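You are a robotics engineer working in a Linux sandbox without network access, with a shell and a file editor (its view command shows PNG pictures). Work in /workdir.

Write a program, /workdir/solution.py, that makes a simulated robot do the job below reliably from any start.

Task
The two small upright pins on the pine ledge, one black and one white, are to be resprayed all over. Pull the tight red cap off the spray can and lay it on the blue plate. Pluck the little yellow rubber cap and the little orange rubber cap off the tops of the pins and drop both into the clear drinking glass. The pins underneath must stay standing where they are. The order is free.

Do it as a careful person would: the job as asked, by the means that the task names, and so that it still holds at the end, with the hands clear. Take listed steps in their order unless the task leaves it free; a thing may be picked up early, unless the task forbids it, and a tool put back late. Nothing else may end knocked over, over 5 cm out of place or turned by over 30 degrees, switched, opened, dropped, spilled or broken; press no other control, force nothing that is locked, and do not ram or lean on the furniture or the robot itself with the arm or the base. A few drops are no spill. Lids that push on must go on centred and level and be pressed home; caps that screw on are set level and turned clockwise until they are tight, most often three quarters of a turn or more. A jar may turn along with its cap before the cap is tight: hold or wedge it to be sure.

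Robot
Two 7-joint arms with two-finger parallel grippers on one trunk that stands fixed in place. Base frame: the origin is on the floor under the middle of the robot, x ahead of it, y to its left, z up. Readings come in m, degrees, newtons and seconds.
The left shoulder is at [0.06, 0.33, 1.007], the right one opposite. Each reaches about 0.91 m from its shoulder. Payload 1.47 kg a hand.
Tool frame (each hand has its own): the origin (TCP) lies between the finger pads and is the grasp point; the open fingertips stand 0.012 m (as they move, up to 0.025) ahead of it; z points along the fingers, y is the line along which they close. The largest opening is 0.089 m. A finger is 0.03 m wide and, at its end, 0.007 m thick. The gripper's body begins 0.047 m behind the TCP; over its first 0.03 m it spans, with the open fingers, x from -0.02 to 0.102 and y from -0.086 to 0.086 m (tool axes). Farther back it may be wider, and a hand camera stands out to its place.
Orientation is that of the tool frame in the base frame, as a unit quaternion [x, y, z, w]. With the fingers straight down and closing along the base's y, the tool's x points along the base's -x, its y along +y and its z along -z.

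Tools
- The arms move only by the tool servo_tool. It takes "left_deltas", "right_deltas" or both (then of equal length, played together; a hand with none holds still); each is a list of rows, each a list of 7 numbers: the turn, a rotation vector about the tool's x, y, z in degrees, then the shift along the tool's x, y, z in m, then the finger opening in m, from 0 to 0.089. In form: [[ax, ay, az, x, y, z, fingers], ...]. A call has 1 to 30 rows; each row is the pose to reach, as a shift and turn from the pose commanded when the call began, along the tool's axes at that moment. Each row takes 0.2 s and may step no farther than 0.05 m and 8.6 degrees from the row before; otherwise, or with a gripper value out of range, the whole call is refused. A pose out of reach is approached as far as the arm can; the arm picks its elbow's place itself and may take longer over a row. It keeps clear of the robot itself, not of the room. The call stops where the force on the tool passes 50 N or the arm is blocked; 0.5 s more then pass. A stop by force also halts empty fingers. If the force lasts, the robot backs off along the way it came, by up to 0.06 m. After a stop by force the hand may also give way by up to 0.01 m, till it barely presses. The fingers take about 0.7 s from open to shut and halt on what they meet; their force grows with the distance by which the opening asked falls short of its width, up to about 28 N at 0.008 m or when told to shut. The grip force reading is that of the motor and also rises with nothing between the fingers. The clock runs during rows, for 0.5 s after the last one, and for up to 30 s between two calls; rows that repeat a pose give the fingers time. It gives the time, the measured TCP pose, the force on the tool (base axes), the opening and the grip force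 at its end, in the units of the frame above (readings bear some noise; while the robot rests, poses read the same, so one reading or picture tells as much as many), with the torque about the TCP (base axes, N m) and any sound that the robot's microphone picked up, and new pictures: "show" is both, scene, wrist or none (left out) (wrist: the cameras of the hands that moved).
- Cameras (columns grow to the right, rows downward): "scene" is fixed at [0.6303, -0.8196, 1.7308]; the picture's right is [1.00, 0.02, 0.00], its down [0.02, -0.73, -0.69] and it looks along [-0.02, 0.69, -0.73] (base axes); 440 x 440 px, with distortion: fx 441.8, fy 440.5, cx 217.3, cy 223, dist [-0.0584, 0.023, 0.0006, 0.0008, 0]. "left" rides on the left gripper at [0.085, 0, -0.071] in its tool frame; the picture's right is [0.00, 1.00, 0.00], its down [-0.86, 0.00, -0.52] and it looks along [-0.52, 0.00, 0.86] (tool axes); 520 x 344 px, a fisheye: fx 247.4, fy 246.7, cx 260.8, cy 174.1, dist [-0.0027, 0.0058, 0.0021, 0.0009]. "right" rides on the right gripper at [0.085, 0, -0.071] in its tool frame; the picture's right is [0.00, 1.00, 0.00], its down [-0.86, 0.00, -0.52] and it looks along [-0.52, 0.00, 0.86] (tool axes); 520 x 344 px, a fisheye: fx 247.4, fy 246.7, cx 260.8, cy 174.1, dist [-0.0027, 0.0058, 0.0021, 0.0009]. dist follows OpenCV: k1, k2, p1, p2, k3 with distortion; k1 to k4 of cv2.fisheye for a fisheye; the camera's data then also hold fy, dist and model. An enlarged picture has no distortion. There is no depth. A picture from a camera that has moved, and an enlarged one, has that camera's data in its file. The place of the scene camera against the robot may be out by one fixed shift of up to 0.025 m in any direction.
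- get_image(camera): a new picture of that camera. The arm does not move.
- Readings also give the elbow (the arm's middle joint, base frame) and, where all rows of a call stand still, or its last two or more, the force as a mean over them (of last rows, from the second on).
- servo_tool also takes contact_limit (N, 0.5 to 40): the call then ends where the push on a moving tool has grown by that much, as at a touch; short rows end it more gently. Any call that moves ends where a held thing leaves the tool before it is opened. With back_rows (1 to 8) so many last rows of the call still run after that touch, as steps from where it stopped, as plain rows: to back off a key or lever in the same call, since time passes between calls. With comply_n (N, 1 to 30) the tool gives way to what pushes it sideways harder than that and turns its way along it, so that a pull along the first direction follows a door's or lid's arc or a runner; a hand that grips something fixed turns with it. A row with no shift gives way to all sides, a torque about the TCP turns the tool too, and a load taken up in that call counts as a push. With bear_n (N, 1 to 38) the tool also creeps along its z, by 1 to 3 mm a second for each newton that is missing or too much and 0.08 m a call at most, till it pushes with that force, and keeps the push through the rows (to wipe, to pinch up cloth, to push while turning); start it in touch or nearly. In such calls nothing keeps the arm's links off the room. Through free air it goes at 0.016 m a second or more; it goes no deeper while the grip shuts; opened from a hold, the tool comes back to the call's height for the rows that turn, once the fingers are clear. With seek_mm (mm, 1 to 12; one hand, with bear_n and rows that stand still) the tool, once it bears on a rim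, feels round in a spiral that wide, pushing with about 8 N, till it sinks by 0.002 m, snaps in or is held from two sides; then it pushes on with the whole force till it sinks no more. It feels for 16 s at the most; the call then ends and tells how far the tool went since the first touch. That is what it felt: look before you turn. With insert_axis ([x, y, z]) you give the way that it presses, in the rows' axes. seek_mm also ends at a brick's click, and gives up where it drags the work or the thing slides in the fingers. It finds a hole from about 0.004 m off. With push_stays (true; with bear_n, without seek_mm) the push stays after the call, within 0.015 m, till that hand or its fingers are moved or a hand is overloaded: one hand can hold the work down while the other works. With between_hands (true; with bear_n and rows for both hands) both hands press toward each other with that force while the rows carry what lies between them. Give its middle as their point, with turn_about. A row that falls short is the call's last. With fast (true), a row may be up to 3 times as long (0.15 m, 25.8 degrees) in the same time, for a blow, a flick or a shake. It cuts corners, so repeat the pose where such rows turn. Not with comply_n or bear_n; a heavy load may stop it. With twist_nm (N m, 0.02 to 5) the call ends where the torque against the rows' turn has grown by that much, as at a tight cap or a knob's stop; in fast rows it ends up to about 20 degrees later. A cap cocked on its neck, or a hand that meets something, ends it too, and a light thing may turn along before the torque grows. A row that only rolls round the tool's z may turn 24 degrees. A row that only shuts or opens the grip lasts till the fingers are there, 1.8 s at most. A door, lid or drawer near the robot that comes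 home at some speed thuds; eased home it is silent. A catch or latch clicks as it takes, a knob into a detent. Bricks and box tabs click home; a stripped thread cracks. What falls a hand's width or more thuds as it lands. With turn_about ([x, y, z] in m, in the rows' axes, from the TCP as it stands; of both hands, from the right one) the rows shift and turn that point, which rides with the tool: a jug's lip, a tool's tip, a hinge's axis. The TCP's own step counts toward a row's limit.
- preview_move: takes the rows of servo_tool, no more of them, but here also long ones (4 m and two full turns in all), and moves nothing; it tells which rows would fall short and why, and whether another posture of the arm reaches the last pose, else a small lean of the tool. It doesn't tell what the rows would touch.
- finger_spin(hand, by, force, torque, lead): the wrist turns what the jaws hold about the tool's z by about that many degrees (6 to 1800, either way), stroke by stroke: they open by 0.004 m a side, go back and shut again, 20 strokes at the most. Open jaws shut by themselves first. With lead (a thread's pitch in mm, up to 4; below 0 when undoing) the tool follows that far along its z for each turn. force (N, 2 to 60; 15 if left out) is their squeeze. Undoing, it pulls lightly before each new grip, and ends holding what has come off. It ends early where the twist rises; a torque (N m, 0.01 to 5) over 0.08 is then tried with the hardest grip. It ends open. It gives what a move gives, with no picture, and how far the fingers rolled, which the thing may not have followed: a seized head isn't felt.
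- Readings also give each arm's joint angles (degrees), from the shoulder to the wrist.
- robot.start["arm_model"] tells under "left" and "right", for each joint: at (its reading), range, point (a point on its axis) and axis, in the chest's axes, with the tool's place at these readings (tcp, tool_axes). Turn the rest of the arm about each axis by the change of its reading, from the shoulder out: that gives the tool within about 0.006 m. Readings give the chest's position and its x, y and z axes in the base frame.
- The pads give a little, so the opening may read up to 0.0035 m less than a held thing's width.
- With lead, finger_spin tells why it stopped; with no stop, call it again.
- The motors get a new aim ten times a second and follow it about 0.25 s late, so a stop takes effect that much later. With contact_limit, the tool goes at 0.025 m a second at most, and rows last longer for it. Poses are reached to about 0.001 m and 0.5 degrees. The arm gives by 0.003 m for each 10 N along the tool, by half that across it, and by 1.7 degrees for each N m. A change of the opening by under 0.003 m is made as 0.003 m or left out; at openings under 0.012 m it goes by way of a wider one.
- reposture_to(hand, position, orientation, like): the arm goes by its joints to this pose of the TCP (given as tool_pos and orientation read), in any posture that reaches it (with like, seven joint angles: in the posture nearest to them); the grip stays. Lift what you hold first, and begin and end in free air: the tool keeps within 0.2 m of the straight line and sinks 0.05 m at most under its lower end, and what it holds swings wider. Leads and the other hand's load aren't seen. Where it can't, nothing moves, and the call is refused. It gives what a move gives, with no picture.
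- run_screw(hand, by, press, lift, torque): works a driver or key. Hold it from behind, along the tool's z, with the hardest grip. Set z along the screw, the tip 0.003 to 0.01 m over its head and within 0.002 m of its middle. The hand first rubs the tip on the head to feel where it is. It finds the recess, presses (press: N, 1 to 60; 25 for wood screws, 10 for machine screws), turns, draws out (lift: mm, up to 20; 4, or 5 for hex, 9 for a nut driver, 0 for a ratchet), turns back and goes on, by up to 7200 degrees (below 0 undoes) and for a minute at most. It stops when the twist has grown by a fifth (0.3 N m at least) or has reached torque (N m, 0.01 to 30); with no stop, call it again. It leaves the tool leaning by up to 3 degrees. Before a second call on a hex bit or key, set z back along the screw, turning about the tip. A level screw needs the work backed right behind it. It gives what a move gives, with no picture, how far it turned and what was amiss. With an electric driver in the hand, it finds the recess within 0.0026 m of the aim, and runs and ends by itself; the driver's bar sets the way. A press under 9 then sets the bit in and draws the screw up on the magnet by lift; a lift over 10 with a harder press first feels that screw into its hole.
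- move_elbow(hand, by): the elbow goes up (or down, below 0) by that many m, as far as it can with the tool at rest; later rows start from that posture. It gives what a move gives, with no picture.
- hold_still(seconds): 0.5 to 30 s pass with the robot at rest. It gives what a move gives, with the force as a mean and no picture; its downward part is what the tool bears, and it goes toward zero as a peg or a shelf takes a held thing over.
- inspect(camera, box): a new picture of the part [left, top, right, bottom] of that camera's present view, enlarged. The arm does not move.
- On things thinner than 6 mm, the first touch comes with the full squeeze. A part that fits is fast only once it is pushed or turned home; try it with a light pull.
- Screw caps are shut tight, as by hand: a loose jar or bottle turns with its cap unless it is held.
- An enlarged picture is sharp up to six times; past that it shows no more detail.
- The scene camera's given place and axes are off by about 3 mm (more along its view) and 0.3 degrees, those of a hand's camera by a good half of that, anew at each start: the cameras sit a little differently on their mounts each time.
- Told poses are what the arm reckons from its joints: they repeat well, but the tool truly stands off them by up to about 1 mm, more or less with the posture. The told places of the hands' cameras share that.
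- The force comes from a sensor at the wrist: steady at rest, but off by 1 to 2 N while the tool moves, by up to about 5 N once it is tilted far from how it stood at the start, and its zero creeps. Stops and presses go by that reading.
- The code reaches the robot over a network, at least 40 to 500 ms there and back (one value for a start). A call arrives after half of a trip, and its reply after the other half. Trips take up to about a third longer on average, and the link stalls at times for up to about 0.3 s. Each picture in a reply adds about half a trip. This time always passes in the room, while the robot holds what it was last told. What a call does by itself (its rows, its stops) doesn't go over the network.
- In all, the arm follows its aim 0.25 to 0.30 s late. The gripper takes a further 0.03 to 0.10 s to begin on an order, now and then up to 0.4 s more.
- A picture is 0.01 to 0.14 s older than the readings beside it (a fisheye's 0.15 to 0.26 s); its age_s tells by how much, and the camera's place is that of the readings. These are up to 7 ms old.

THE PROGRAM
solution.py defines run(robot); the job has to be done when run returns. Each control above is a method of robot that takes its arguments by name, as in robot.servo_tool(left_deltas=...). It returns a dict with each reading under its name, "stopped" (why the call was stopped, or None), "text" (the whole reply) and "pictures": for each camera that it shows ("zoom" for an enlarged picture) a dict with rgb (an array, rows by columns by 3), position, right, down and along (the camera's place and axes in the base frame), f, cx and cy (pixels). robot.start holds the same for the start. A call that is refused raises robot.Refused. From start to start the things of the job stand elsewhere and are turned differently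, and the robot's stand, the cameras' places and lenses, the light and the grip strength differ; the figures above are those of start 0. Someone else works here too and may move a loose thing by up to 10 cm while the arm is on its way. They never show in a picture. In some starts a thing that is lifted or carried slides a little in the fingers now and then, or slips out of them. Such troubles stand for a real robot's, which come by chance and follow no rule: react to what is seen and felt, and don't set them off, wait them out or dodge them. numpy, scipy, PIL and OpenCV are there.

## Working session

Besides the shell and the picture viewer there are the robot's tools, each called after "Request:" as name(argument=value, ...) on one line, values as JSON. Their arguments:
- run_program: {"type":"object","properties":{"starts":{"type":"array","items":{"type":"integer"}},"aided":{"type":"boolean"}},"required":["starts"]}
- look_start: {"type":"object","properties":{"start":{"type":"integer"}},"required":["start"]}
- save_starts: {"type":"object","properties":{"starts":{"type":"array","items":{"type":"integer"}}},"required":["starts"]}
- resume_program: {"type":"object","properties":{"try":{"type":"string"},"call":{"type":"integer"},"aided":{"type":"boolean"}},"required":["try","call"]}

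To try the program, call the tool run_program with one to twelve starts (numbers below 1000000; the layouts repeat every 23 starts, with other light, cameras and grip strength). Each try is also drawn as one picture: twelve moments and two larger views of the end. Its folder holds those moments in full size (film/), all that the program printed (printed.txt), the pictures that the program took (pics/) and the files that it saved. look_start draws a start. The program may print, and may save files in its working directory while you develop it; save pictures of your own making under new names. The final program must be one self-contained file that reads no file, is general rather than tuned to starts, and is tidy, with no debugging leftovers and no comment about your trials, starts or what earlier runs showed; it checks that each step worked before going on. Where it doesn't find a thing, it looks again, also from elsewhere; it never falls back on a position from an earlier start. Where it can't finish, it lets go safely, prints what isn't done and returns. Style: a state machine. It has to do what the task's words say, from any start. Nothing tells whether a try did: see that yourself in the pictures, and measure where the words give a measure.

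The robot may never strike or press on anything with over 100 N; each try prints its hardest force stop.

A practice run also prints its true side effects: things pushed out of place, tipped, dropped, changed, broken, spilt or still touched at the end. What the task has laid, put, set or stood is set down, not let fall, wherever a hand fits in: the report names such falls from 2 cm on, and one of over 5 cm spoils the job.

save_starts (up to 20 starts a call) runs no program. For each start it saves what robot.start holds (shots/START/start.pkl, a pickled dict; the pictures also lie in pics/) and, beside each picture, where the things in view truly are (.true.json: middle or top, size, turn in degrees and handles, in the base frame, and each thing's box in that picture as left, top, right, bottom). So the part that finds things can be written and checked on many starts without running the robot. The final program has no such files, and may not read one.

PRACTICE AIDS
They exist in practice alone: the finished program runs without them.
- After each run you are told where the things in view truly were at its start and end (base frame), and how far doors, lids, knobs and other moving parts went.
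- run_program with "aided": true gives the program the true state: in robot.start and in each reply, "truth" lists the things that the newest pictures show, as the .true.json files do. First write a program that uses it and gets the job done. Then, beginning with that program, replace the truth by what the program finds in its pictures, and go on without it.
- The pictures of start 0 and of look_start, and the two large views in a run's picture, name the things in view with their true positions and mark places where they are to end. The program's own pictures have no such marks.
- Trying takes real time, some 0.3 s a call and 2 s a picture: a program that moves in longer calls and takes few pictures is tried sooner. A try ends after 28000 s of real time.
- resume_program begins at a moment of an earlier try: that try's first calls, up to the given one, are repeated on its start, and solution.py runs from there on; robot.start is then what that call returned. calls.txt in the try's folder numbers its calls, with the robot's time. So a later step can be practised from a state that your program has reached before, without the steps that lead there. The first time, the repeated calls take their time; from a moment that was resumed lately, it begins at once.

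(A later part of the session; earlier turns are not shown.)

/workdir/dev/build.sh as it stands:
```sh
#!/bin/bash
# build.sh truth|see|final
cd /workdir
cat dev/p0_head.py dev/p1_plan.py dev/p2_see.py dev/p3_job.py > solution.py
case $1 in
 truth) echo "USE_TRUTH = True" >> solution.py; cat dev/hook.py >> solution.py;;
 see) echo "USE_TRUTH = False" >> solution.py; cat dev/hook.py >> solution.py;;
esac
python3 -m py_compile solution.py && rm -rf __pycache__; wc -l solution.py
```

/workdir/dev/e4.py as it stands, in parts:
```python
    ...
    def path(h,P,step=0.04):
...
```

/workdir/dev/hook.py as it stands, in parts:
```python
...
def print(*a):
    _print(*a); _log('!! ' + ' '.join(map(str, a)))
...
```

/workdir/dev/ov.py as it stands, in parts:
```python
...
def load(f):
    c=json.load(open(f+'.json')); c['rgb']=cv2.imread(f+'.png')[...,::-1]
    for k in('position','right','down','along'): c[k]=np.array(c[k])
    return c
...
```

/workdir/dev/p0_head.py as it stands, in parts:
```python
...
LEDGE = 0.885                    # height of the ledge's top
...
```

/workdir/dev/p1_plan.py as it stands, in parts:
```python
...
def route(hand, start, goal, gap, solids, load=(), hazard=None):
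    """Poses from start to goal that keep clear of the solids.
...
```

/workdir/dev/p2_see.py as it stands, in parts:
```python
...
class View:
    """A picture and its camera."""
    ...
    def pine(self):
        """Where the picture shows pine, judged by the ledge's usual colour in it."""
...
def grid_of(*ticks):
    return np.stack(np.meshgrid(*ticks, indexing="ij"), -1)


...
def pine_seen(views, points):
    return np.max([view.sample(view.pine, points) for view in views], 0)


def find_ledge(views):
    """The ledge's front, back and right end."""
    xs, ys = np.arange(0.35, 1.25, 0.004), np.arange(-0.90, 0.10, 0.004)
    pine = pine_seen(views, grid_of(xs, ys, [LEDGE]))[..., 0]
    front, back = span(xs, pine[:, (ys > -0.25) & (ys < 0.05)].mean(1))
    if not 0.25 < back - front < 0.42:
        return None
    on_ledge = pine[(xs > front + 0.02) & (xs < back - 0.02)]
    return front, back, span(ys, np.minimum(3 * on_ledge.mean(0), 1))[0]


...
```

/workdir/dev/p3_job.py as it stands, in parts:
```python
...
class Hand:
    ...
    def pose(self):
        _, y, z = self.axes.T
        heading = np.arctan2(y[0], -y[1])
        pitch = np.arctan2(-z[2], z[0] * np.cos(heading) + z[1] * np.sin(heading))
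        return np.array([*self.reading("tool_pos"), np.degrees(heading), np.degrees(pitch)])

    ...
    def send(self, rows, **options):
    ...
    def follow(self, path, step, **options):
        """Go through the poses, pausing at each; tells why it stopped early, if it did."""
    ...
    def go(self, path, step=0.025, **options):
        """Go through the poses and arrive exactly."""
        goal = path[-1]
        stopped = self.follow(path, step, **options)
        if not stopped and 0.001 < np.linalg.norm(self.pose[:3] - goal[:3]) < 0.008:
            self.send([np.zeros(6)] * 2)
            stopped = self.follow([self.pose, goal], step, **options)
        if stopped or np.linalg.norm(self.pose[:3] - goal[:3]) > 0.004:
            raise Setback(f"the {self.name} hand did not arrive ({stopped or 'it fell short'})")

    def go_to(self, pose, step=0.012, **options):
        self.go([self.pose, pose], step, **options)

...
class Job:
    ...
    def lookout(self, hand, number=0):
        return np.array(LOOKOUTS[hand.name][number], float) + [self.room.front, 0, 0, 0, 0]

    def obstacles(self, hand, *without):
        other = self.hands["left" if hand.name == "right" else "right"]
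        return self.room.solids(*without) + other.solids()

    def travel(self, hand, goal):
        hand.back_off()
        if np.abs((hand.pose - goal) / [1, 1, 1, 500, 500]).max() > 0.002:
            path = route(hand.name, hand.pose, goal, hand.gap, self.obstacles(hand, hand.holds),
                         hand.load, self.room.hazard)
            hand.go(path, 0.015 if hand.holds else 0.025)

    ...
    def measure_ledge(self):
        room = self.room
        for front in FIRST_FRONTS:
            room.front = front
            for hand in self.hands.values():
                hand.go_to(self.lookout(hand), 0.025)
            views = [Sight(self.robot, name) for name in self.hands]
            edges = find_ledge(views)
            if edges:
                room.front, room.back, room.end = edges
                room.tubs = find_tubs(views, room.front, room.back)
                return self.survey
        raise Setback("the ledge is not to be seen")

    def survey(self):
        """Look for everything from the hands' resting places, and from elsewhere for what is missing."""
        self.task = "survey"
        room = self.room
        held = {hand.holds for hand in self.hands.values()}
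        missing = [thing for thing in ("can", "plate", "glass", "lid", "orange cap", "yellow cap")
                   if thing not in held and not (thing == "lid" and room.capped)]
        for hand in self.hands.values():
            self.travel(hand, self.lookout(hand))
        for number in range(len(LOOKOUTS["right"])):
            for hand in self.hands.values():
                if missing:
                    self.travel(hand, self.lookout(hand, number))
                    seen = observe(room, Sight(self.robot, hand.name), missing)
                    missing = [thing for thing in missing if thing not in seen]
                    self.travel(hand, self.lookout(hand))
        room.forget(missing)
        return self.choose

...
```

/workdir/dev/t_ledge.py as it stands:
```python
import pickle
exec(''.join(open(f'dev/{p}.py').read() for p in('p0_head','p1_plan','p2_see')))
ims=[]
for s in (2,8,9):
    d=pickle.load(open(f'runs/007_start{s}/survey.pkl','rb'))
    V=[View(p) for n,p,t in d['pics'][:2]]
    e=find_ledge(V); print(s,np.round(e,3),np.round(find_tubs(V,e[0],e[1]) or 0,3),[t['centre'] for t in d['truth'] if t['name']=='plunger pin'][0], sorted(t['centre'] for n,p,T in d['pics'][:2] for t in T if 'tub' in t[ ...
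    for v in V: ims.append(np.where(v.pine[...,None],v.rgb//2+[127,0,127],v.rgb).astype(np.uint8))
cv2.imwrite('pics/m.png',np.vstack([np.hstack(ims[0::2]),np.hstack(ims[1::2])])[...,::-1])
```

View /workdir/runs/008_start0/film.png

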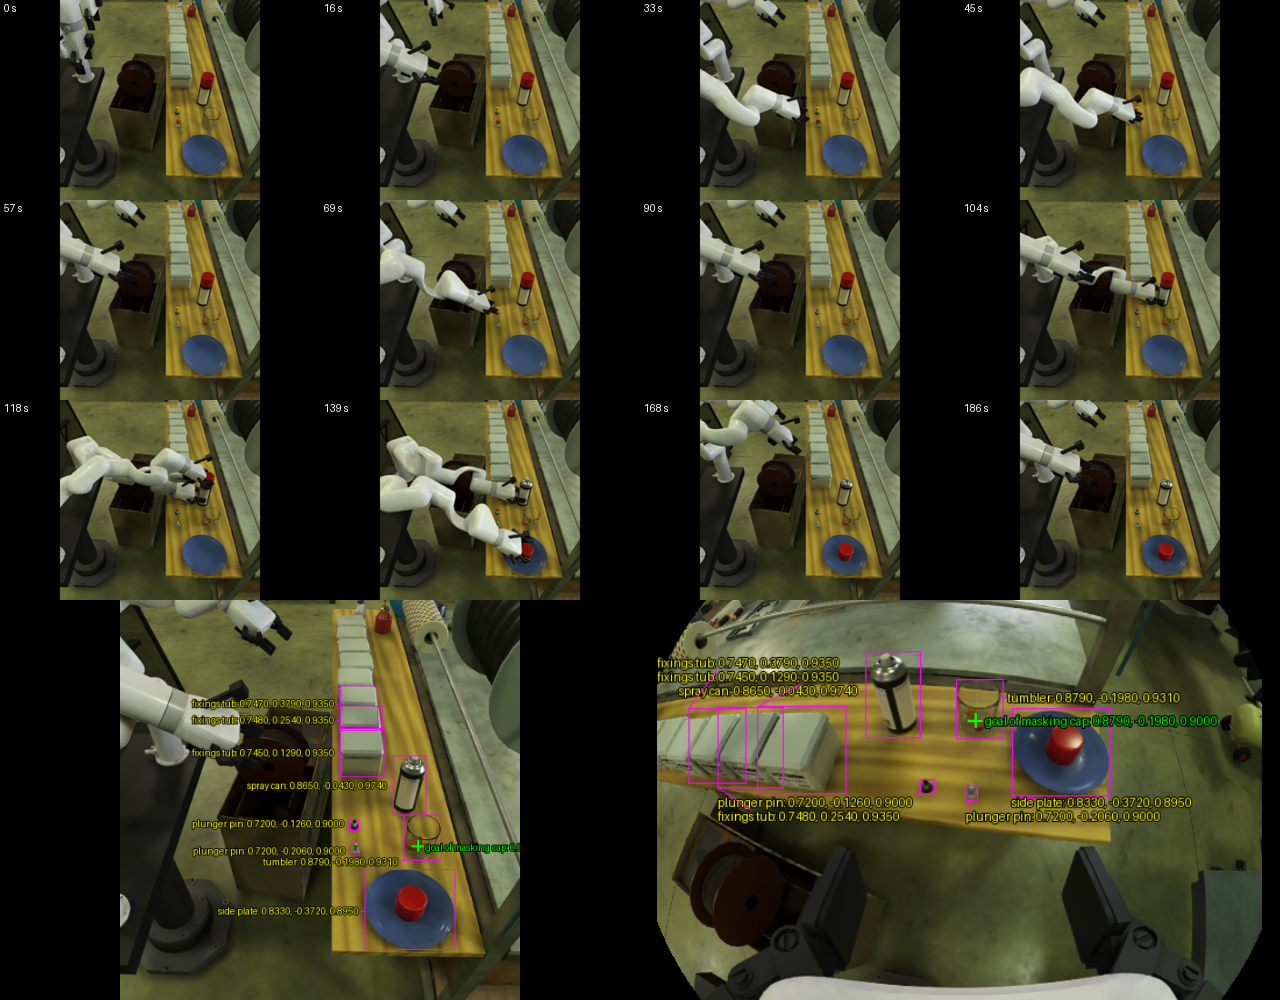

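```bash
cd /workdir; cut -c1-230 runs/008_start0/log.txt | sed 's/ gf=[^ ]*//; s/ op=\[[^]]*\]//'
```

```text
== wake task=ledge t=0 #0
  #1 t=6.4 right n=29 p=[ 0.3799 -0.27    1.2203] F=[0.0, -0.1, 0.4] gap=0.0889 q=[28.6, -22.2, -12.1, 95.6, -4.7, 106.1, 6.2] oF=[0.2, 0.1, 0.1] stop=None
  #2 t=9.5 right n=12 p=[ 0.4601 -0.2197  1.2298] F=[-0.3, -0.1, 0.7] gap=0.0889 q=[22.7, -46.5, -3.3, 138.8, -21.0, 33.8, 22.5] oF=[-0.1, 0.2, 0.2] stop=None
  #3 t=16.0 left n=29 p=[0.3798 0.2703 1.2199] F=[0.1, 0.2, 0.2] gap=0.0889 q=[13.8, -21.4, -2.3, 95.5, -0.8, 106.1, 1.6] oF=[-0.1, -0.2, 0.4] stop=None
  #4 t=19.1 left n=12 p=[0.4592 0.2402 1.2302] F=[0.5, -0.2, -0.7] gap=0.0889 q=[21.9, -48.4, -8.9, 139.8, 2.4, 32.9, -10.9] oF=[-0.2, 0.0, 0.6] stop=None
== measure_ledge task=ledge t=19 #4
  #5 t=20.2 right n=2 p=[ 0.4603 -0.22    1.2303] F=[-0.2, -0.4, 0.7] gap=0.0889 q=[22.3, -46.5, -3.0, 138.9, -21.2, 33.6, 22.9] oF=[0.5, -0.2, -0.4] stop=None
  #6 t=21.3 left n=2 p=[0.4599 0.2391 1.2292] F=[0.5, -0.3, -0.7] gap=0.0889 q=[21.9, -48.2, -8.9, 139.8, 2.4, 32.7, -10.9] oF=[-0.3, -0.5, 0.6] stop=None
  #7 t=22.4 left n=2 p=[0.4598 0.2391 1.2294] F=[0.3, -0.4, -0.6] gap=0.0889 q=[21.9, -48.2, -8.9, 139.8, 2.4, 32.7, -10.9] oF=[-0.3, -0.4, 0.8] stop=None
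  #8 t=23.5 left n=2 p=[0.4599 0.2403 1.2301] F=[0.5, -0.4, -0.8] gap=0.0889 q=[21.9, -48.4, -9.0, 140.1, 2.4, 32.2, -11.1] oF=[-0.3, -0.4, 0.7] stop=None
== survey task=ledge t=24 #10
  #11 t=25.5 right n=3 p=[ 0.5063 -0.2197  1.2297] F=[-0.6, -0.1, 0.7] gap=0.0889 q=[21.9, -37.4, -5.2, 134.0, -21.2, 28.9, 21.6] oF=[0.5, -0.1, -0.6] stop=None
  #12 t=26.8 left n=3 p=[0.5059 0.2403 1.2294] F=[0.3, -0.4, -0.7] gap=0.0889 q=[23.8, -39.1, -11.7, 134.8, 3.3, 28.3, -12.9] oF=[-0.3, -0.1, 0.8] stop=None
== choose task=survey t=27 #15
== pluck_cap task=orange cap t=27 #15
  #16 t=29.2 right n=2 p=[ 0.5059 -0.2198  1.2297] F=[-0.2, -0.1, 0.7] gap=0.0445 q=[21.9, -37.5, -5.2, 134.0, -21.2, 28.9, 21.7] oF=[0.1, 0.0, -0.6] stop=None
  #17 t=32.7 right n=13 p=[ 0.6444 -0.2192  0.9868] F=[0.0, 0.0, 0.3] gap=0.0445 q=[9.9, 4.4, -2.6, 134.2, -18.1, -8.9, 15.7] oF=[0.2, -0.1, -0.7] stop=None
  #18 t=33.8 right n=2 p=[ 0.6443 -0.2196  0.9868] F=[-0.1, 0.0, 0.3] gap=0.0445 q=[10.0, 4.4, -2.7, 134.2, -18.1, -8.9, 15.7] oF=[0.4, -0.1, -0.5] stop=None
  #19 t=34.9 right n=2 p=[ 0.6444 -0.22    0.9858] F=[0.0, -0.3, 0.5] gap=0.0445 q=[8.1, 4.5, -0.9, 134.2, -18.3, -9.0, 15.7] oF=[0.3, -0.1, -0.4] stop=None
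  #21 t=38.2 right n=6 p=[ 0.6856 -0.2131  0.9521] F=[-0.1, -0.1, 0.6] gap=0.0445 q=[14.1, 15.4, -6.7, 126.6, -15.6, -12.5, 14.8] oF=[0.4, -0.1, -0.7] stop=None
  #23 t=40.8 right n=5 p=[ 0.7129 -0.207   0.9281] F=[-0.1, 0.1, 0.7] gap=0.0445 q=[14.0, 22.7, -6.4, 120.6, -14.9, -13.7, 14.8] oF=[0.2, -0.1, -0.5] stop=None
   at orange cap: right [ 0.7129 -0.207   0.9281 10.523  39.8534]
  #24 t=42.8 right n=2 p=[ 0.7128 -0.2071  0.9283] F=[-0.1, 0.1, 0.7] gap=0.0224 q=[14.0, 22.6, -6.5, 120.6, -14.9, -13.7, 14.7] oF=[0.6, -0.3, -0.9] stop=None
  #25 t=45.1 right n=8 p=[ 0.7128 -0.2074  0.959 ] F=[-0.2, -0.1, 0.3] gap=0.0224 q=[10.8, 18.8, -3.0, 120.0, -15.8, -9.3, 14.7] oF=[0.6, 0.0, -0.6] stop=None
== drop_cap task=orange cap t=45 #25
  #26 t=49.1 right n=15 p=[ 0.8711 -0.1998  1.0093] F=[-0.3, 0.0, 0.8] gap=0.0224 q=[13.4, 48.3, -9.0, 82.3, -8.1, -25.6, 13.5] oF=[0.2, -0.2, -0.6] stop=None
  #28 t=50.7 right n=2 p=[ 0.871  -0.1997  1.0093] F=[-0.4, -0.1, 0.8] gap=0.0441 q=[13.4, 48.2, -9.0, 82.4, -8.1, -25.5, 13.5] oF=[0.6, -0.2, -0.6] stop=None
  #29 t=52.0 right n=3 p=[ 0.8709 -0.1996  1.0294] F=[-0.3, -0.3, 0.6] gap=0.0441 q=[12.9, 46.2, -8.3, 82.2, -8.9, -23.4, 13.6] oF=[0.4, -0.2, -0.3] stop=None
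== survey task=orange cap t=52 #29
  #30 t=56.5 right n=18 p=[ 0.5051 -0.2177  1.2281] F=[-0.1, -0.2, 0.6] gap=0.0441 q=[140.7, 51.4, -142.9, 130.9, 52.8, 42.0, -30.8] oF=[0.4, 0.1, -0.7] stop=None
  #31 t=57.7 right n=2 p=[ 0.5054 -0.2178  1.2281] F=[0.0, -0.3, 0.5] gap=0.0441 q=[140.7, 51.3, -142.8, 130.8, 52.9, 42.0, -30.8] oF=[0.3, -0.2, -0.4] stop=None
  #32 t=58.8 right n=2 p=[ 0.5064 -0.2203  1.2309] F=[-0.4, -0.1, 0.6] gap=0.0441 q=[140.6, 50.8, -143.4, 130.5, 53.1, 42.3, -30.9] oF=[0.3, -0.3, -0.3] stop=None
== choose task=survey t=59 #35
== pluck_cap task=yellow cap t=59 #35
  #36 t=63.1 right n=13 p=[ 0.6475 -0.148   0.9867] F=[-0.2, -0.3, 0.4] gap=0.0441 q=[56.3, 11.4, -31.5, 121.0, 76.2, -2.4, -66.3] oF=[0.6, -0.3, -0.6] stop=None
  #37 t=64.3 right n=2 p=[ 0.6474 -0.1483  0.9865] F=[-0.2, -0.3, 0.5] gap=0.0441 q=[56.4, 11.4, -31.6, 121.1, 76.0, -2.4, -66.1] oF=[0.8, -0.2, -0.7] stop=None
  #38 t=65.4 right n=2 p=[ 0.6474 -0.1483  0.9865] F=[-0.3, -0.2, 0.4] gap=0.0441 q=[56.4, 11.4, -31.6, 121.1, 76.0, -2.4, -66.1] oF=[0.5, -0.1, -0.5] stop=None
  #40 t=68.7 right n=6 p=[ 0.6854 -0.1367  0.9509] F=[-0.4, -0.2, 0.4] gap=0.0441 q=[49.0, 22.4, -26.1, 110.5, 88.5, 0.5, -76.5] oF=[0.4, -0.4, -0.4] stop=None
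  #41 t=69.9 right n=2 p=[ 0.6853 -0.1369  0.9509] F=[-0.4, -0.2, 0.4] gap=0.0441 q=[49.0, 22.4, -26.2, 110.5, 88.5, 0.5, -76.5] oF=[0.4, -0.5, -0.6] stop=None
  #42 t=71.0 right n=2 p=[ 0.6864 -0.1358  0.9522] F=[0.0, -0.2, 0.5] gap=0.0441 q=[48.8, 22.4, -26.1, 110.3, 88.7, 0.8, -76.4] oF=[0.8, -0.4, -0.4] stop=None
  #44 t=73.6 right n=5 p=[ 0.7124 -0.1281  0.9281] F=[-0.1, -0.5, 0.4] gap=0.0441 q=[46.2, 29.7, -24.8, 103.5, 92.7, 2.2, -79.1] oF=[0.3, -0.3, -0.8] stop=None
   at yellow cap: right [ 0.7124 -0.1281  0.9281 17.0338 40.1611]
  #45 t=75.6 right n=2 p=[ 0.7125 -0.1281  0.9286] F=[0.2, -0.1, 2.9] gap=0.0224 q=[45.9, 29.6, -24.5, 103.4, 93.2, 2.0, -79.7] oF=[0.5, -0.3, -0.5] stop=None
  #46 t=77.9 right n=8 p=[ 0.7131 -0.1284  0.958 ] F=[-0.1, 0.0, 0.3] gap=0.0224 q=[49.0, 26.6, -28.4, 105.9, 79.1, 3.5, -65.6] oF=[0.4, -0.5, -0.5] stop=None
== drop_cap task=yellow cap t=78 #46
  #47 t=82.4 right n=17 p=[ 0.8702 -0.1989  1.0129] F=[-0.3, 0.0, 0.6] gap=0.0224 q=[34.8, 49.6, -35.8, 70.7, 68.7, 14.9, -45.1] oF=[0.4, -0.4, -0.4] stop=None
  #49 t=84.0 right n=2 p=[ 0.8701 -0.1989  1.013 ] F=[-0.2, -0.1, 0.7] gap=0.0441 q=[34.8, 49.6, -35.9, 70.7, 68.7, 14.9, -45.1] oF=[0.4, -0.4, -0.6] stop=None
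  #50 t=85.3 right n=3 p=[ 0.8704 -0.199   1.0333] F=[-0.1, -0.2, 0.3] gap=0.0441 q=[35.8, 48.9, -38.5, 70.1, 65.4, 17.1, -41.3] oF=[0.2, -0.4, -0.6] stop=None
== survey task=yellow cap t=85 #50
  #51 t=89.6 right n=18 p=[ 0.5061 -0.2191  1.2299] F=[-0.2, -0.3, 0.4] gap=0.0441 q=[143.8, 49.4, -144.4, 131.0, 50.1, 40.0, -29.0] oF=[0.4, -0.4, -0.3] stop=None
== choose task=survey t=90 #53
== hold_can task=lid t=90 #53
  #54 t=97.3 left n=25 p=[ 0.7669 -0.0339  0.9595] F=[0.5, -0.1, 0.2] gap=0.0889 q=[-106.5, -73.5, 113.4, 89.4, 17.1, -16.9, 50.9] oF=[-0.3, -0.1, 0.7] stop=None
  #56 t=101.0 left n=6 p=[ 0.8202 -0.0387  0.9478] F=[0.1, 0.0, 0.1] gap=0.0889 q=[-117.6, -79.8, 113.3, 71.3, 16.9, -10.5, 52.5] oF=[-0.4, -0.1, 0.6] stop=None
  #58 t=103.6 left n=4 p=[ 0.8548 -0.041   0.9401] F=[0.2, -0.2, 0.4] gap=0.0889 q=[-126.7, -85.5, 110.8, 54.7, 17.7, -3.8, 55.4] oF=[-0.3, 0.0, 0.7] stop=None
   at can: left [ 0.8548 -0.041   0.9401 -4.7235 12.0177]
  #59 t=105.1 left n=2 p=[ 0.8548 -0.0408  0.9401] F=[0.5, -0.3, 0.8] gap=0.0661 q=[-126.7, -85.5, 110.8, 54.8, 17.7, -3.8, 55.4] oF=[-0.3, 0.0, 0.6] stop=None
== pull_lid task=lid t=105 #59
  #60 t=106.5 right n=2 p=[ 0.506  -0.2194  1.2295] F=[-0.3, -0.2, 0.6] gap=0.0885 q=[143.7, 49.4, -144.4, 131.1, 50.1, 40.0, -29.1] oF=[-0.1, 0.0, 0.4] stop=None
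  #61 t=110.3 right n=15 p=[ 0.791  -0.0551  1.1173] F=[-0.3, -0.3, 0.1] gap=0.0885 q=[62.9, 44.2, -59.3, 77.2, 48.4, 23.8, -12.8] oF=[0.7, 0.2, 0.4] stop=None
  #62 t=111.4 right n=2 p=[ 0.7908 -0.0552  1.1169] F=[-0.2, -0.3, 0.2] gap=0.0885 q=[62.9, 44.2, -59.4, 77.3, 48.5, 23.8, -12.8] oF=[0.4, 0.0, 0.3] stop=None
  #63 t=112.5 right n=2 p=[ 0.7896 -0.0552  1.1168] F=[0.0, -0.2, 0.3] gap=0.0885 q=[63.1, 43.6, -58.7, 78.1, 49.0, 22.6, -14.1] oF=[-0.4, 0.0, 0.0] stop=None
  #65 t=115.9 right n=6 p=[ 0.8335 -0.0481  1.0861] F=[-0.2, -0.1, 0.5] gap=0.0885 q=[52.8, 52.8, -54.1, 64.6, 49.7, 24.9, -10.6] oF=[-0.5, -0.3, 0.0] stop=None
  #67 t=118.5 right n=5 p=[ 0.8639 -0.0434  1.0659] F=[-0.2, -0.2, 0.5] gap=0.0885 q=[44.8, 60.5, -52.2, 51.1, 48.8, 28.4, -6.0] oF=[0.3, 0.0, 0.6] stop=None
   at lid: right [ 0.8639 -0.0434  1.0659  9.4985 34.345 ]
  #68 t=120.0 right n=2 p=[ 0.8638 -0.0437  1.0663] F=[-1.4, -2.1, 1.0] gap=0.0657 q=[44.9, 60.4, -52.3, 51.2, 48.8, 28.3, -6.0] oF=[1.4, -0.1, 0.3] stop=None
  #69 t=124.0 right n=17 p=[ 0.8639 -0.0437  1.1121] F=[-0.2, -0.2, 0.3] gap=0.0657 q=[41.4, 59.9, -53.4, 42.9, 45.7, 35.3, -2.0] oF=[-0.7, -1.3, 0.1] stop=None
== lay_lid task=lid t=124 #69
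  #70 t=131.2 right n=29 p=[ 0.8331 -0.372   0.9517] F=[0.0, -0.1, 0.5] gap=0.0657 q=[22.0, 43.7, -26.8, 83.1, 86.5, 6.3, -68.8] oF=[-0.7, 0.6, 0.3] stop=None
  #71 t=132.1 right n=1 p=[ 0.8328 -0.3725  0.9515] F=[0.0, 0.0, 0.4] gap=0.0657 q=[22.1, 43.7, -26.8, 83.2, 86.5, 6.3, -68.8] oF=[-0.4, 0.3, 0.3] stop=None
  #72 t=133.3 right n=2 p=[ 0.8328 -0.3724  0.9515] F=[-0.1, 0.0, 0.4] gap=0.0657 q=[22.1, 43.7, -26.8, 83.2, 86.5, 6.3, -68.8] oF=[-0.4, 0.3, 0.2] stop=None
  #73 t=134.3 right n=2 p=[ 0.8319 -0.3726  0.9513] F=[0.0, -0.1, 0.7] gap=0.0657 q=[22.1, 43.5, -26.7, 83.4, 86.8, 6.2, -69.1] oF=[-0.3, 0.2, 0.1] stop=None
   MOVED lid [ 0.865 -0.043  1.058] -> [ 0.834 -0.372  0.943]
  #75 t=137.6 right n=15 p=[ 0.832  -0.3722  0.9254] F=[0.0, -0.1, 0.6] gap=0.0657 q=[20.0, 45.8, -23.5, 81.5, 94.4, 4.1, -77.1] oF=[0.3, -0.4, -0.3] stop=stopped in row 11 (right hand): the fo
  #76 t=138.9 right n=2 p=[ 0.8321 -0.3722  0.9254] F=[0.0, -0.1, 0.5] gap=0.0885 q=[20.0, 45.8, -23.5, 81.5, 94.4, 4.1, -77.0] oF=[0.7, -0.3, 0.1] stop=None
== recover task=lid t=139 #76
  #77 t=141.4 right n=9 p=[ 0.7571 -0.369   0.9776] F=[0.0, 0.0, 0.3] gap=0.0885 q=[24.5, 27.5, -23.7, 99.4, 100.9, 0.6, -88.5] oF=[0.9, -0.5, -0.2] stop=None
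  #78 t=142.5 right n=2 p=[ 0.7571 -0.3688  0.9777] F=[0.1, 0.0, 0.3] gap=0.0885 q=[24.5, 27.5, -23.7, 99.4, 100.9, 0.6, -88.5] oF=[1.0, -0.4, 0.1] stop=None
  #79 t=143.7 right n=2 p=[ 0.7583 -0.3677  0.9778] F=[0.1, 0.1, 0.2] gap=0.0885 q=[24.5, 27.6, -23.6, 99.2, 100.5, 0.6, -88.0] oF=[0.5, -0.3, 0.1] stop=None
  #80 t=144.8 left n=22 p=[ 0.8548 -0.0412  0.9397] F=[0.0, 0.0, 1.2] gap=0.0661 q=[-126.9, -84.9, 111.8, 54.6, 17.4, -3.4, 54.8] oF=[0.1, 0.0, 0.3] stop=stopped in row 3 (left hand): the force
  #81 t=146.4 left n=2 p=[ 0.8548 -0.0412  0.9396] F=[0.0, -0.3, 0.1] gap=0.0889 q=[-126.9, -84.8, 111.9, 54.6, 17.4, -3.4, 54.7] oF=[0.1, 0.0, 0.3] stop=None
== survey task=lid t=146 #81
  #82 t=150.8 right n=17 p=[ 0.5061 -0.2196  1.2301] F=[0.1, 0.0, 0.2] gap=0.0885 q=[141.2, 50.7, -143.3, 130.7, 52.3, 41.5, -30.1] oF=[0.4, -0.1, 0.0] stop=None
  #83 t=153.2 left n=9 p=[ 0.7668 -0.0343  0.9604] F=[0.0, -0.1, 0.0] gap=0.0889 q=[-106.5, -72.9, 113.7, 89.2, 17.5, -15.7, 49.8] oF=[0.1, 0.0, 0.4] stop=None
  #84 t=159.8 left n=24 p=[0.5033 0.2383 1.2295] F=[0.2, -0.1, -0.8] gap=0.0889 q=[22.6, -39.5, -10.5, 135.4, 4.7, 28.0, -14.0] oF=[-0.1, -0.3, 0.4] stop=None
  #85 t=160.9 left n=2 p=[0.5036 0.2381 1.2294] F=[0.4, 0.0, -0.4] gap=0.0889 q=[22.6, -39.4, -10.5, 135.3, 4.7, 27.9, -13.9] oF=[-0.1, -0.3, 0.5] stop=None
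  #86 t=162.0 left n=2 p=[0.5066 0.2398 1.2301] F=[0.3, -0.4, -0.2] gap=0.0889 q=[22.8, -38.7, -10.9, 134.4, 4.9, 28.6, -14.2] oF=[-0.1, -0.3, 0.5] stop=None
  #90 t=165.6 right n=10 p=[ 0.6054 -0.0195  1.2293] F=[-0.4, -0.1, 0.5] gap=0.0885 q=[108.1, 37.2, -102.0, 90.8, 40.5, 51.0, -5.5] oF=[0.3, 0.0, -0.3] stop=None
  #91 t=166.7 right n=2 p=[ 0.6054 -0.0199  1.2292] F=[-0.1, -0.2, 0.5] gap=0.0885 q=[108.2, 37.2, -102.0, 90.9, 40.5, 50.9, -5.5] oF=[0.5, 0.0, -0.2] stop=None
  #92 t=168.0 right n=2 p=[ 0.6056 -0.0198  1.2302] F=[-0.1, -0.2, 0.5] gap=0.0885 q=[108.5, 37.7, -102.4, 91.2, 40.6, 50.5, -5.1] oF=[0.3, -0.2, -0.5] stop=None
  #94 t=170.9 right n=10 p=[ 0.5062 -0.2197  1.2299] F=[0.2, -0.1, 0.7] gap=0.0885 q=[141.8, 50.3, -143.7, 130.8, 52.1, 41.3, -30.5] oF=[0.2, -0.1, -0.5] stop=None
  #95 t=173.3 left n=8 p=[0.6064 0.3593 1.2302] F=[-0.2, -0.5, 0.0] gap=0.0889 q=[30.3, -18.0, -33.4, 109.9, 13.8, 41.8, -32.6] oF=[-0.2, -0.2, 0.7] stop=None
  #97 t=175.9 left n=8 p=[0.5062 0.2405 1.2295] F=[0.2, -0.1, -0.2] gap=0.0889 q=[23.9, -38.9, -12.0, 134.5, 3.9, 28.6, -13.7] oF=[-0.1, -0.1, 0.4] stop=None
  #98 t=178.6 right n=10 p=[ 0.5859 -0.4208  1.2091] F=[0.1, 0.0, 0.5] gap=0.0885 q=[126.0, 16.9, -153.4, 111.4, 56.6, 58.3, -71.4] oF=[0.1, -0.2, -0.5] stop=None
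  #99 t=179.7 right n=2 p=[ 0.5857 -0.4206  1.2092] F=[0.1, -0.2, 0.5] gap=0.0885 q=[126.1, 17.0, -153.4, 111.4, 56.6, 58.2, -71.3] oF=[0.1, -0.2, -0.7] stop=None
  #100 t=180.8 right n=2 p=[ 0.5863 -0.4203  1.2104] F=[-0.2, -0.4, 0.8] gap=0.0885 q=[125.8, 16.8, -152.9, 110.8, 55.6, 58.5, -70.5] oF=[0.3, -0.1, -0.4] stop=None
   MOVED lid [ 0.834 -0.372  0.943] -> [ 0.834 -0.371  0.917]
  #102 t=183.8 right n=10 p=[ 0.5055 -0.2189  1.2296] F=[0.2, -0.4, 0.3] gap=0.0885 q=[131.3, 57.0, -140.3, 129.7, 62.3, 49.4, -36.0] oF=[0.3, -0.3, -0.3] stop=None
  #103 t=184.9 right n=2 p=[ 0.5056 -0.2191  1.2296] F=[-0.1, -0.2, 0.4] gap=0.0885 q=[131.3, 56.9, -140.4, 129.7, 62.3, 49.4, -36.1] oF=[0.2, -0.5, -0.3] stop=None
  #104 t=186.1 right n=2 p=[ 0.5059 -0.2201  1.2308] F=[0.0, -0.1, 0.4] gap=0.0885 q=[131.0, 56.6, -140.6, 129.2, 61.7, 50.1, -35.8] oF=[0.3, -0.1, -0.4] stop=None
== choose task=survey t=186 #104
== finish task=lid t=186 #104
!! Done.
ledge 0.6460000000000002 0.9980000000000006 -0.9 tubs (np.float64(0.6820000000000003), np.float64(0.8100000000000004), np.float64(0.06800000000000023))
```

```bash
cd /workdir; cat > dev/lib.py <<'EOF'
import json,glob,os,sys,time
exec(''.join(open(f'/workdir/dev/{p}.py').read() for p in('p0_head','p1_plan','p2_see')))
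np.set_printoptions(precision=4,suppress=True,linewidth=190)
def loadpic(f):
    c=json.load(open(f+'.json')); c['rgb']=cv2.imread(f+'.png')[...,::-1]; return c
def run_pics(run):
    """[(log entry, path)] of a run"""
    L=json.load(open(run+'/piclog.json')); F=sorted(f[:-4] for f in glob.glob(run+'/pics/*.png') if not os.path.basename(f).startswith('000_'))
    assert len(L)==len(F),(run,len(L),len(F))
    return list(zip(L,F))
def save(ims,out,cols):
    h=max(i.shape[0] for i in ims); w=max(i.shape[1] for i in ims); rows=(len(ims)+cols-1)//cols
    W=np.zeros((rows*h,cols*w,3),np.uint8)
    for k,i in enumerate(ims): W[k//cols*h:k//cols*h+i.shape[0],k%cols*w:k%cols*w+i.shape[1]]=i
    cv2.imwrite(out,W[...,::-1])
EOF
cat > /tmp/a.py <<'EOF'
exec(open('/workdir/dev/lib.py').read())
P=run_pics('runs/008_start0'); print([(l['n'],l['kind'],l['state'],os.path.basename(f)) for l,f in P])
V=[View(loadpic(f)) for l,f in P[:2]]
xs, ys = np.arange(0.35, 1.25, 0.004), np.arange(-0.90, 0.10, 0.004)
ims=[np.where(v.pine[...,None],v.rgb//2+[127,0,127],v.rgb).astype(np.uint8) for v in V]
ims.append(cv2.cvtColor(np.uint8(255*pine_seen(V, grid_of(xs, ys, [LEDGE]))[..., 0]),cv2.COLOR_GRAY2RGB))
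print(pine_seen(V, grid_of(xs, ys, [LEDGE])).shape)
save(ims,'pics/m.png',3)
EOF
python3 /tmp/a.py
```

```text
[(9, 'right', 'measure_ledge', '012_right'), (10, 'left', 'measure_ledge', '013_left'), (13, 'right', 'survey', '017_right'), (14, 'zoom', 'survey', '018_zoom'), (15, 'zoom', 'survey', '019_zoom'), (20, 'right', 'pluck_cap', '025_right'), (22, 'right', 'pluck_cap', '028_right'), (27, 'right', 'drop_cap', '034_right'), (33, 'right', 'survey', '042_right'), (34, 'zoom', 'survey', '043_zoom'), (35, 'zoom', 'survey', '044_zoom'), (39, 'right', 'pluck_cap', '049_right'), (43, 'right', 'pluck_cap', '054_right'), (48, 'right', 'drop_cap', '061_right'), (52, 'right', 'survey', '066_right'), (53, 'zoom', 'survey', '067_zoom'), (55, 'left', 'hold_can', '070_left'), (57, 'left', 'hold_can', '072_left'), (64, 'right', 'pull_lid', '081_right'), (66, 'right', 'pull_lid', '083_right'), (74, 'right', 'lay_lid', '093_right'), (87, 'right', 'survey', '109_right'), (88, 'zoom', 'survey', '110_zoom'), (89, 'left', 'survey', '111_left'), (93, 'right', 'survey', '115_right'), (96, 'left', 'survey', '119_left'), (101, 'right', 'survey', '125_right')]
(225, 250, 1)
```

View /workdir/pics/m.png

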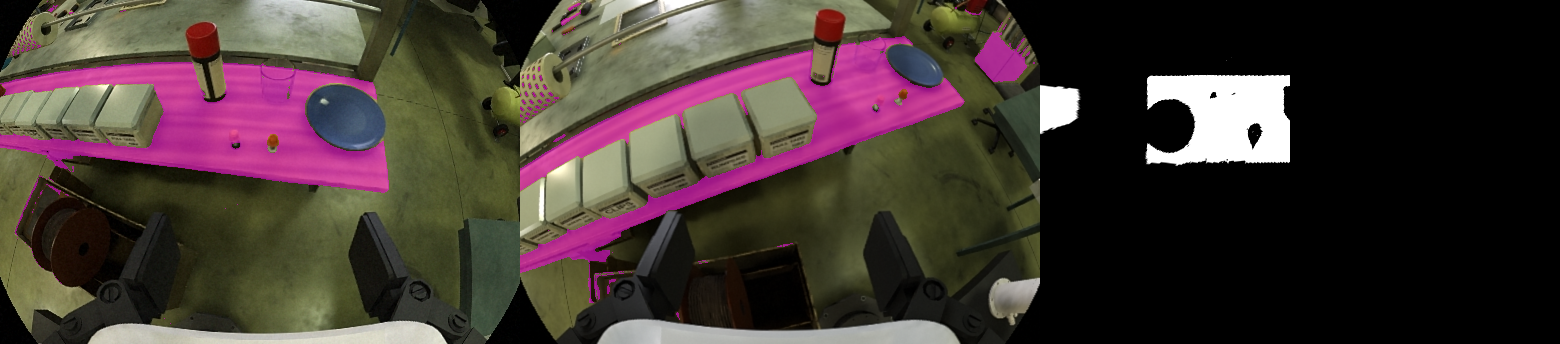

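```bash
cd /workdir; python3 - <<'EOF'
p='/workdir/dev/p2_see.py'; s=open(p).read()
s=s.replace('''    pine = pine_seen(views, grid_of(xs, ys, [LEDGE]))[..., 0]
''','''    patches, _ = ndimage.label(ndimage.binary_opening(pine_seen(views, grid_of(xs, ys, [LEDGE]))[..., 0] > 0.5))
    pine = patches == np.bincount(patches.ravel(), patches.ravel() > 0).argmax()
''')
open(p,'w').write(s)
p='/workdir/dev/p3_job.py'; s=open(p).read()
s=s.replace('''        """Go through the poses and arrive exactly."""
        goal = path[-1]
        stopped = self.follow(path, step, **options)
        if not stopped and 0.001 < np.linalg.norm(self.pose[:3] - goal[:3]) < 0.008:
            self.send([np.zeros(6)] * 2)
            stopped''','''        """Go through the poses and make sure of arriving."""
        goal = path[-1]
        stopped = self.follow(path, step, **options)
        if not stopped and 0.002 < np.linalg.norm(self.pose[:3] - goal[:3]) < 0.010:
            stopped''')
s=s.replace("[1, 1, 1, 500, 500]).max() > 0.002","[1, 1, 1, 500, 500]).max() > 0.004")
s=s.replace('''                hand.go_to(self.lookout(hand), 0.025)
            views''','''                self.travel(hand, self.lookout(hand))
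            views''')
s=s.replace('''            path = route(hand.name, hand.pose, goal, hand.gap, self.obstacles(hand, hand.holds),
                         hand.load, self.room.hazard)
''','''            path = [hand.pose, goal]
            if self.room.back is not None:
                path = route(hand.name, *path, hand.gap, self.obstacles(hand, hand.holds), hand.load, self.room.hazard)
''')
open(p,'w').write(s)
EOF
python3 dev/t_ledge.py; dev/build.sh truth
```

```text
2 [ 0.646  0.994 -0.536] [0.678 0.814 0.112] [0.72, -0.077, 0.9] [[0.745, 0.178, 0.935]]
8 [ 0.65   0.998 -0.528] [0.71  0.85  0.184] [0.751, -0.01, 0.9] [[0.776, 0.245, 0.935]]
9 [ 0.506  0.846 -0.38 ] [0.534 0.666 0.22 ] [0.57, 0.028, 0.9] [[0.595, 0.283, 0.935]]
1254 solution.py
```

Request:
run_program(starts=[101,102,103,104,105,106], aided=true)

```text
start 101: the program ran to its end; ended at 252 s after 100 calls; force stops 0; side effects: none; picture: runs/009_start101/film.png
truly, at the start (base frame, m): spray can middle [0.628, 0.103, 0.974], turned -68.0 degrees; side plate middle [0.743, -0.109, 0.895], turned 13.0 degrees; masking cap middle [0.57, 0.028, 0.925], turned -180.0 degrees; tumbler middle [0.77, 0.137, 0.931], turned -160.0 degrees; masking cap middle [0.57, -0.052, 0.925], turned -180.0 degrees; plunger pin middle [0.57, 0.028, 0.9], turned -180.0 degrees; plunger pin middle [0.57, -0.052, 0.9], turned -180.0 degrees; lid middle [0.628, 0.103, 1.058], turned -68.0 degrees; fixings tub middle [0.595, 0.283, 0.935], turned -90.0 degrees
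truly, at the end (base frame, m): spray can middle [0.628, 0.103, 0.974], turned -68.0 degrees; side plate middle [0.743, -0.109, 0.895], turned 13.0 degrees; tumbler middle [0.77, 0.137, 0.931], turned -160.0 degrees; plunger pin middle [0.57, 0.028, 0.9], turned 180.0 degrees; plunger pin middle [0.57, -0.052, 0.9], turned 180.0 degrees; fixings tub middle [0.595, 0.283, 0.935], turned -90.0 degrees; fixings tub middle [0.598, 0.408, 0.935], turned -90.0 degrees
truly, parts that move: spline reel turns from 0 (shut) to 360 (open) degrees: 0 at the start, 0 to 0 on the way, 0 at the end
yellow cap: the right hand did not arrive (it fell short)
yellow cap: the right hand did not arrive (it fell short)
yellow cap: the right hand did not arrive (it fell short)
Done.

start 102: the program ran to its end; ended at 247 s after 117 calls; force stops 0; side effects: none; picture: runs/009_start102/film.png
truly, at the start (base frame, m): spray can middle [0.743, -0.125, 0.974], turned -90.0 degrees; side plate middle [0.892, -0.423, 0.895], turned 152.0 degrees; masking cap middle [0.72, -0.19, 0.925], turned -180.0 degrees; tumbler middle [0.867, -0.097, 0.931], turned 118.0 degrees; masking cap middle [0.72, -0.27, 0.925], turned -180.0 degrees; plunger pin middle [0.72, -0.19, 0.9], turned -180.0 degrees; plunger pin middle [0.72, -0.27, 0.9], turned -180.0 degrees
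truly, at the end (base frame, m): spray can middle [0.743, -0.125, 0.974], turned -90.0 degrees; side plate middle [0.892, -0.423, 0.895], turned 152.0 degrees; tumbler middle [0.867, -0.097, 0.931], turned 118.0 degrees; masking cap middle [0.884, -0.092, 0.907], turned -26.0 degrees; plunger pin middle [0.72, -0.19, 0.9], turned -180.0 degrees; plunger pin middle [0.72, -0.27, 0.9], turned -180.0 degrees; fixings tub middle [0.748, 0.19, 0.935], turned -90.0 degrees; fixings tub middle [0.747, 0.315, 0.935], turned -91.0 degrees; fixings tub middle [0.745, 0.065, 0.935], turned -90.0 degrees; fixings tub middle [0.741, 0.44, 0.935], turned -90.0 degrees
truly, parts that move: spline reel turns from 0 (shut) to 360 (open) degrees: 0 at the start, 0 to 0 on the way, 0 at the end
Done.

start 103: the program ran to its end; ended at 349 s after 208 calls; force stops 0; side effects: none; picture: runs/009_start103/film.png
truly, at the start (base frame, m): spray can middle [0.91, 0.174, 0.974], turned 154.0 degrees; side plate middle [0.818, -0.41, 0.895], turned 39.0 degrees; masking cap middle [0.72, -0.06, 0.925], turned 180.0 degrees; tumbler middle [0.832, -0.155, 0.931], turned -137.0 degrees; masking cap middle [0.72, -0.14, 0.925], turned 180.0 degrees; plunger pin middle [0.72, -0.06, 0.9], turned 180.0 degrees; plunger pin middle [0.72, -0.14, 0.9], turned 180.0 degrees
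truly, at the end (base frame, m): spray can middle [0.824, 0.065, 0.974], turned 155.0 degrees; side plate middle [0.818, -0.41, 0.895], turned 39.0 degrees; tumbler middle [0.832, -0.155, 0.931], turned -137.0 degrees; masking cap middle [0.845, -0.139, 0.907], turned 98.0 degrees; plunger pin middle [0.72, -0.06, 0.9], turned 180.0 degrees; plunger pin middle [0.72, -0.139, 0.9], turned 180.0 degrees; fixings tub middle [0.745, 0.195, 0.935], turned -90.0 degrees; fixings tub middle [0.748, 0.32, 0.935], turned -90.0 degrees; fixings tub middle [0.747, 0.445, 0.935], turned -91.0 degrees
truly, parts that move: spline reel turns from 0 (shut) to 360 (open) degrees: 0 at the start, 0 to 0 on the way, 0 at the end
can: the left hand did not arrive (it fell short)
can: the left hand did not arrive (it fell short)
can: the left hand did not arrive (it fell short)
can: the left hand did not arrive (it fell short)
can: the left hand did not arrive (it fell short)
Not done: the can is not seen standing in its place.

start 104: the program ran to its end; ended at 218 s after 117 calls; force stops 0; side effects: none; picture: runs/009_start104/film.png
truly, at the start (base frame, m): spray can middle [0.887, 0.047, 0.974], turned 82.0 degrees; side plate middle [0.857, -0.382, 0.895], turned -85.0 degrees; masking cap middle [0.77, -0.074, 0.925], turned 180.0 degrees; tumbler middle [0.937, -0.162, 0.931], turned 7.0 degrees; masking cap middle [0.77, -0.154, 0.925], turned 180.0 degrees; plunger pin middle [0.77, -0.074, 0.9], turned 180.0 degrees; plunger pin middle [0.77, -0.154, 0.9], turned 180.0 degrees
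truly, at the end (base frame, m): spray can middle [0.888, 0.048, 0.974], turned 84.0 degrees; side plate middle [0.857, -0.382, 0.895], turned -85.0 degrees; tumbler middle [0.937, -0.162, 0.931], turned 7.0 degrees; plunger pin middle [0.77, -0.074, 0.9], turned 180.0 degrees; plunger pin middle [0.77, -0.154, 0.9], turned 180.0 degrees; fixings tub middle [0.795, 0.181, 0.935], turned -90.0 degrees; fixings tub middle [0.798, 0.306, 0.935], turned -90.0 degrees; fixings tub middle [0.797, 0.431, 0.935], turned -91.0 degrees
truly, parts that move: spline reel turns from 0 (shut) to 360 (open) degrees: 0 at the start, 0 to 0 on the way, 0 at the end
Done.

start 105: the program ran to its end; ended at 150 s after 78 calls; force stops 0; side effects: none; picture: runs/009_start105/film.png
truly, at the start (base frame, m): spray can middle [0.809, -0.073, 0.974], turned 173.0 degrees; side plate middle [0.867, -0.443, 0.895], turned 92.0 degrees; masking cap middle [0.72, -0.143, 0.925], turned 180.0 degrees; tumbler middle [0.796, -0.2, 0.931], turned -102.0 degrees; masking cap middle [0.72, -0.223, 0.925], turned 180.0 degrees; plunger pin middle [0.72, -0.143, 0.9], turned 180.0 degrees; plunger pin middle [0.72, -0.223, 0.9], turned 180.0 degrees
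truly, at the end (base frame, m): spray can middle [0.809, -0.073, 0.974], turned 174.0 degrees; side plate middle [0.867, -0.443, 0.895], turned 92.0 degrees; tumbler middle [0.796, -0.2, 0.931], turned -102.0 degrees; masking cap middle [0.815, -0.189, 0.907], turned 43.0 degrees; plunger pin middle [0.72, -0.143, 0.9], turned 180.0 degrees; plunger pin middle [0.72, -0.224, 0.9], turned 180.0 degrees; fixings tub middle [0.748, 0.237, 0.935], turned -90.0 degrees; fixings tub middle [0.747, 0.362, 0.935], turned -91.0 degrees; fixings tub middle [0.745, 0.112, 0.935], turned -90.0 degrees
truly, parts that move: spline reel turns from 0 (shut) to 360 (open) degrees: 0 at the start, 0 to 0 on the way, 0 at the end
Done.

start 106: the program ran to its end; ended at 207 s after 117 calls; force stops 0; side effects: none; picture: runs/009_start106/film.png
truly, at the start (base frame, m): spray can middle [0.755, 0.111, 0.974], turned -2.0 degrees; side plate middle [0.89, -0.368, 0.895], turned -100.0 degrees; masking cap middle [0.72, 0.003, 0.925], turned -180.0 degrees; tumbler middle [0.883, 0.037, 0.931], turned -79.0 degrees; masking cap middle [0.72, -0.077, 0.925], turned -180.0 degrees; plunger pin middle [0.72, 0.003, 0.9], turned -180.0 degrees; plunger pin middle [0.72, -0.077, 0.9], turned -180.0 degrees; lid middle [0.755, 0.111, 1.058], turned -2.0 degrees
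truly, at the end (base frame, m): spray can middle [0.755, 0.111, 0.974], turned -3.0 degrees; side plate middle [0.89, -0.368, 0.895], turned -100.0 degrees; tumbler middle [0.883, 0.037, 0.931], turned -79.0 degrees; plunger pin middle [0.72, 0.003, 0.9], turned 180.0 degrees; plunger pin middle [0.72, -0.077, 0.9], turned 180.0 degrees; fixings tub middle [0.745, 0.258, 0.935], turned -90.0 degrees; fixings tub middle [0.748, 0.383, 0.935], turned -90.0 degrees
Done.
```

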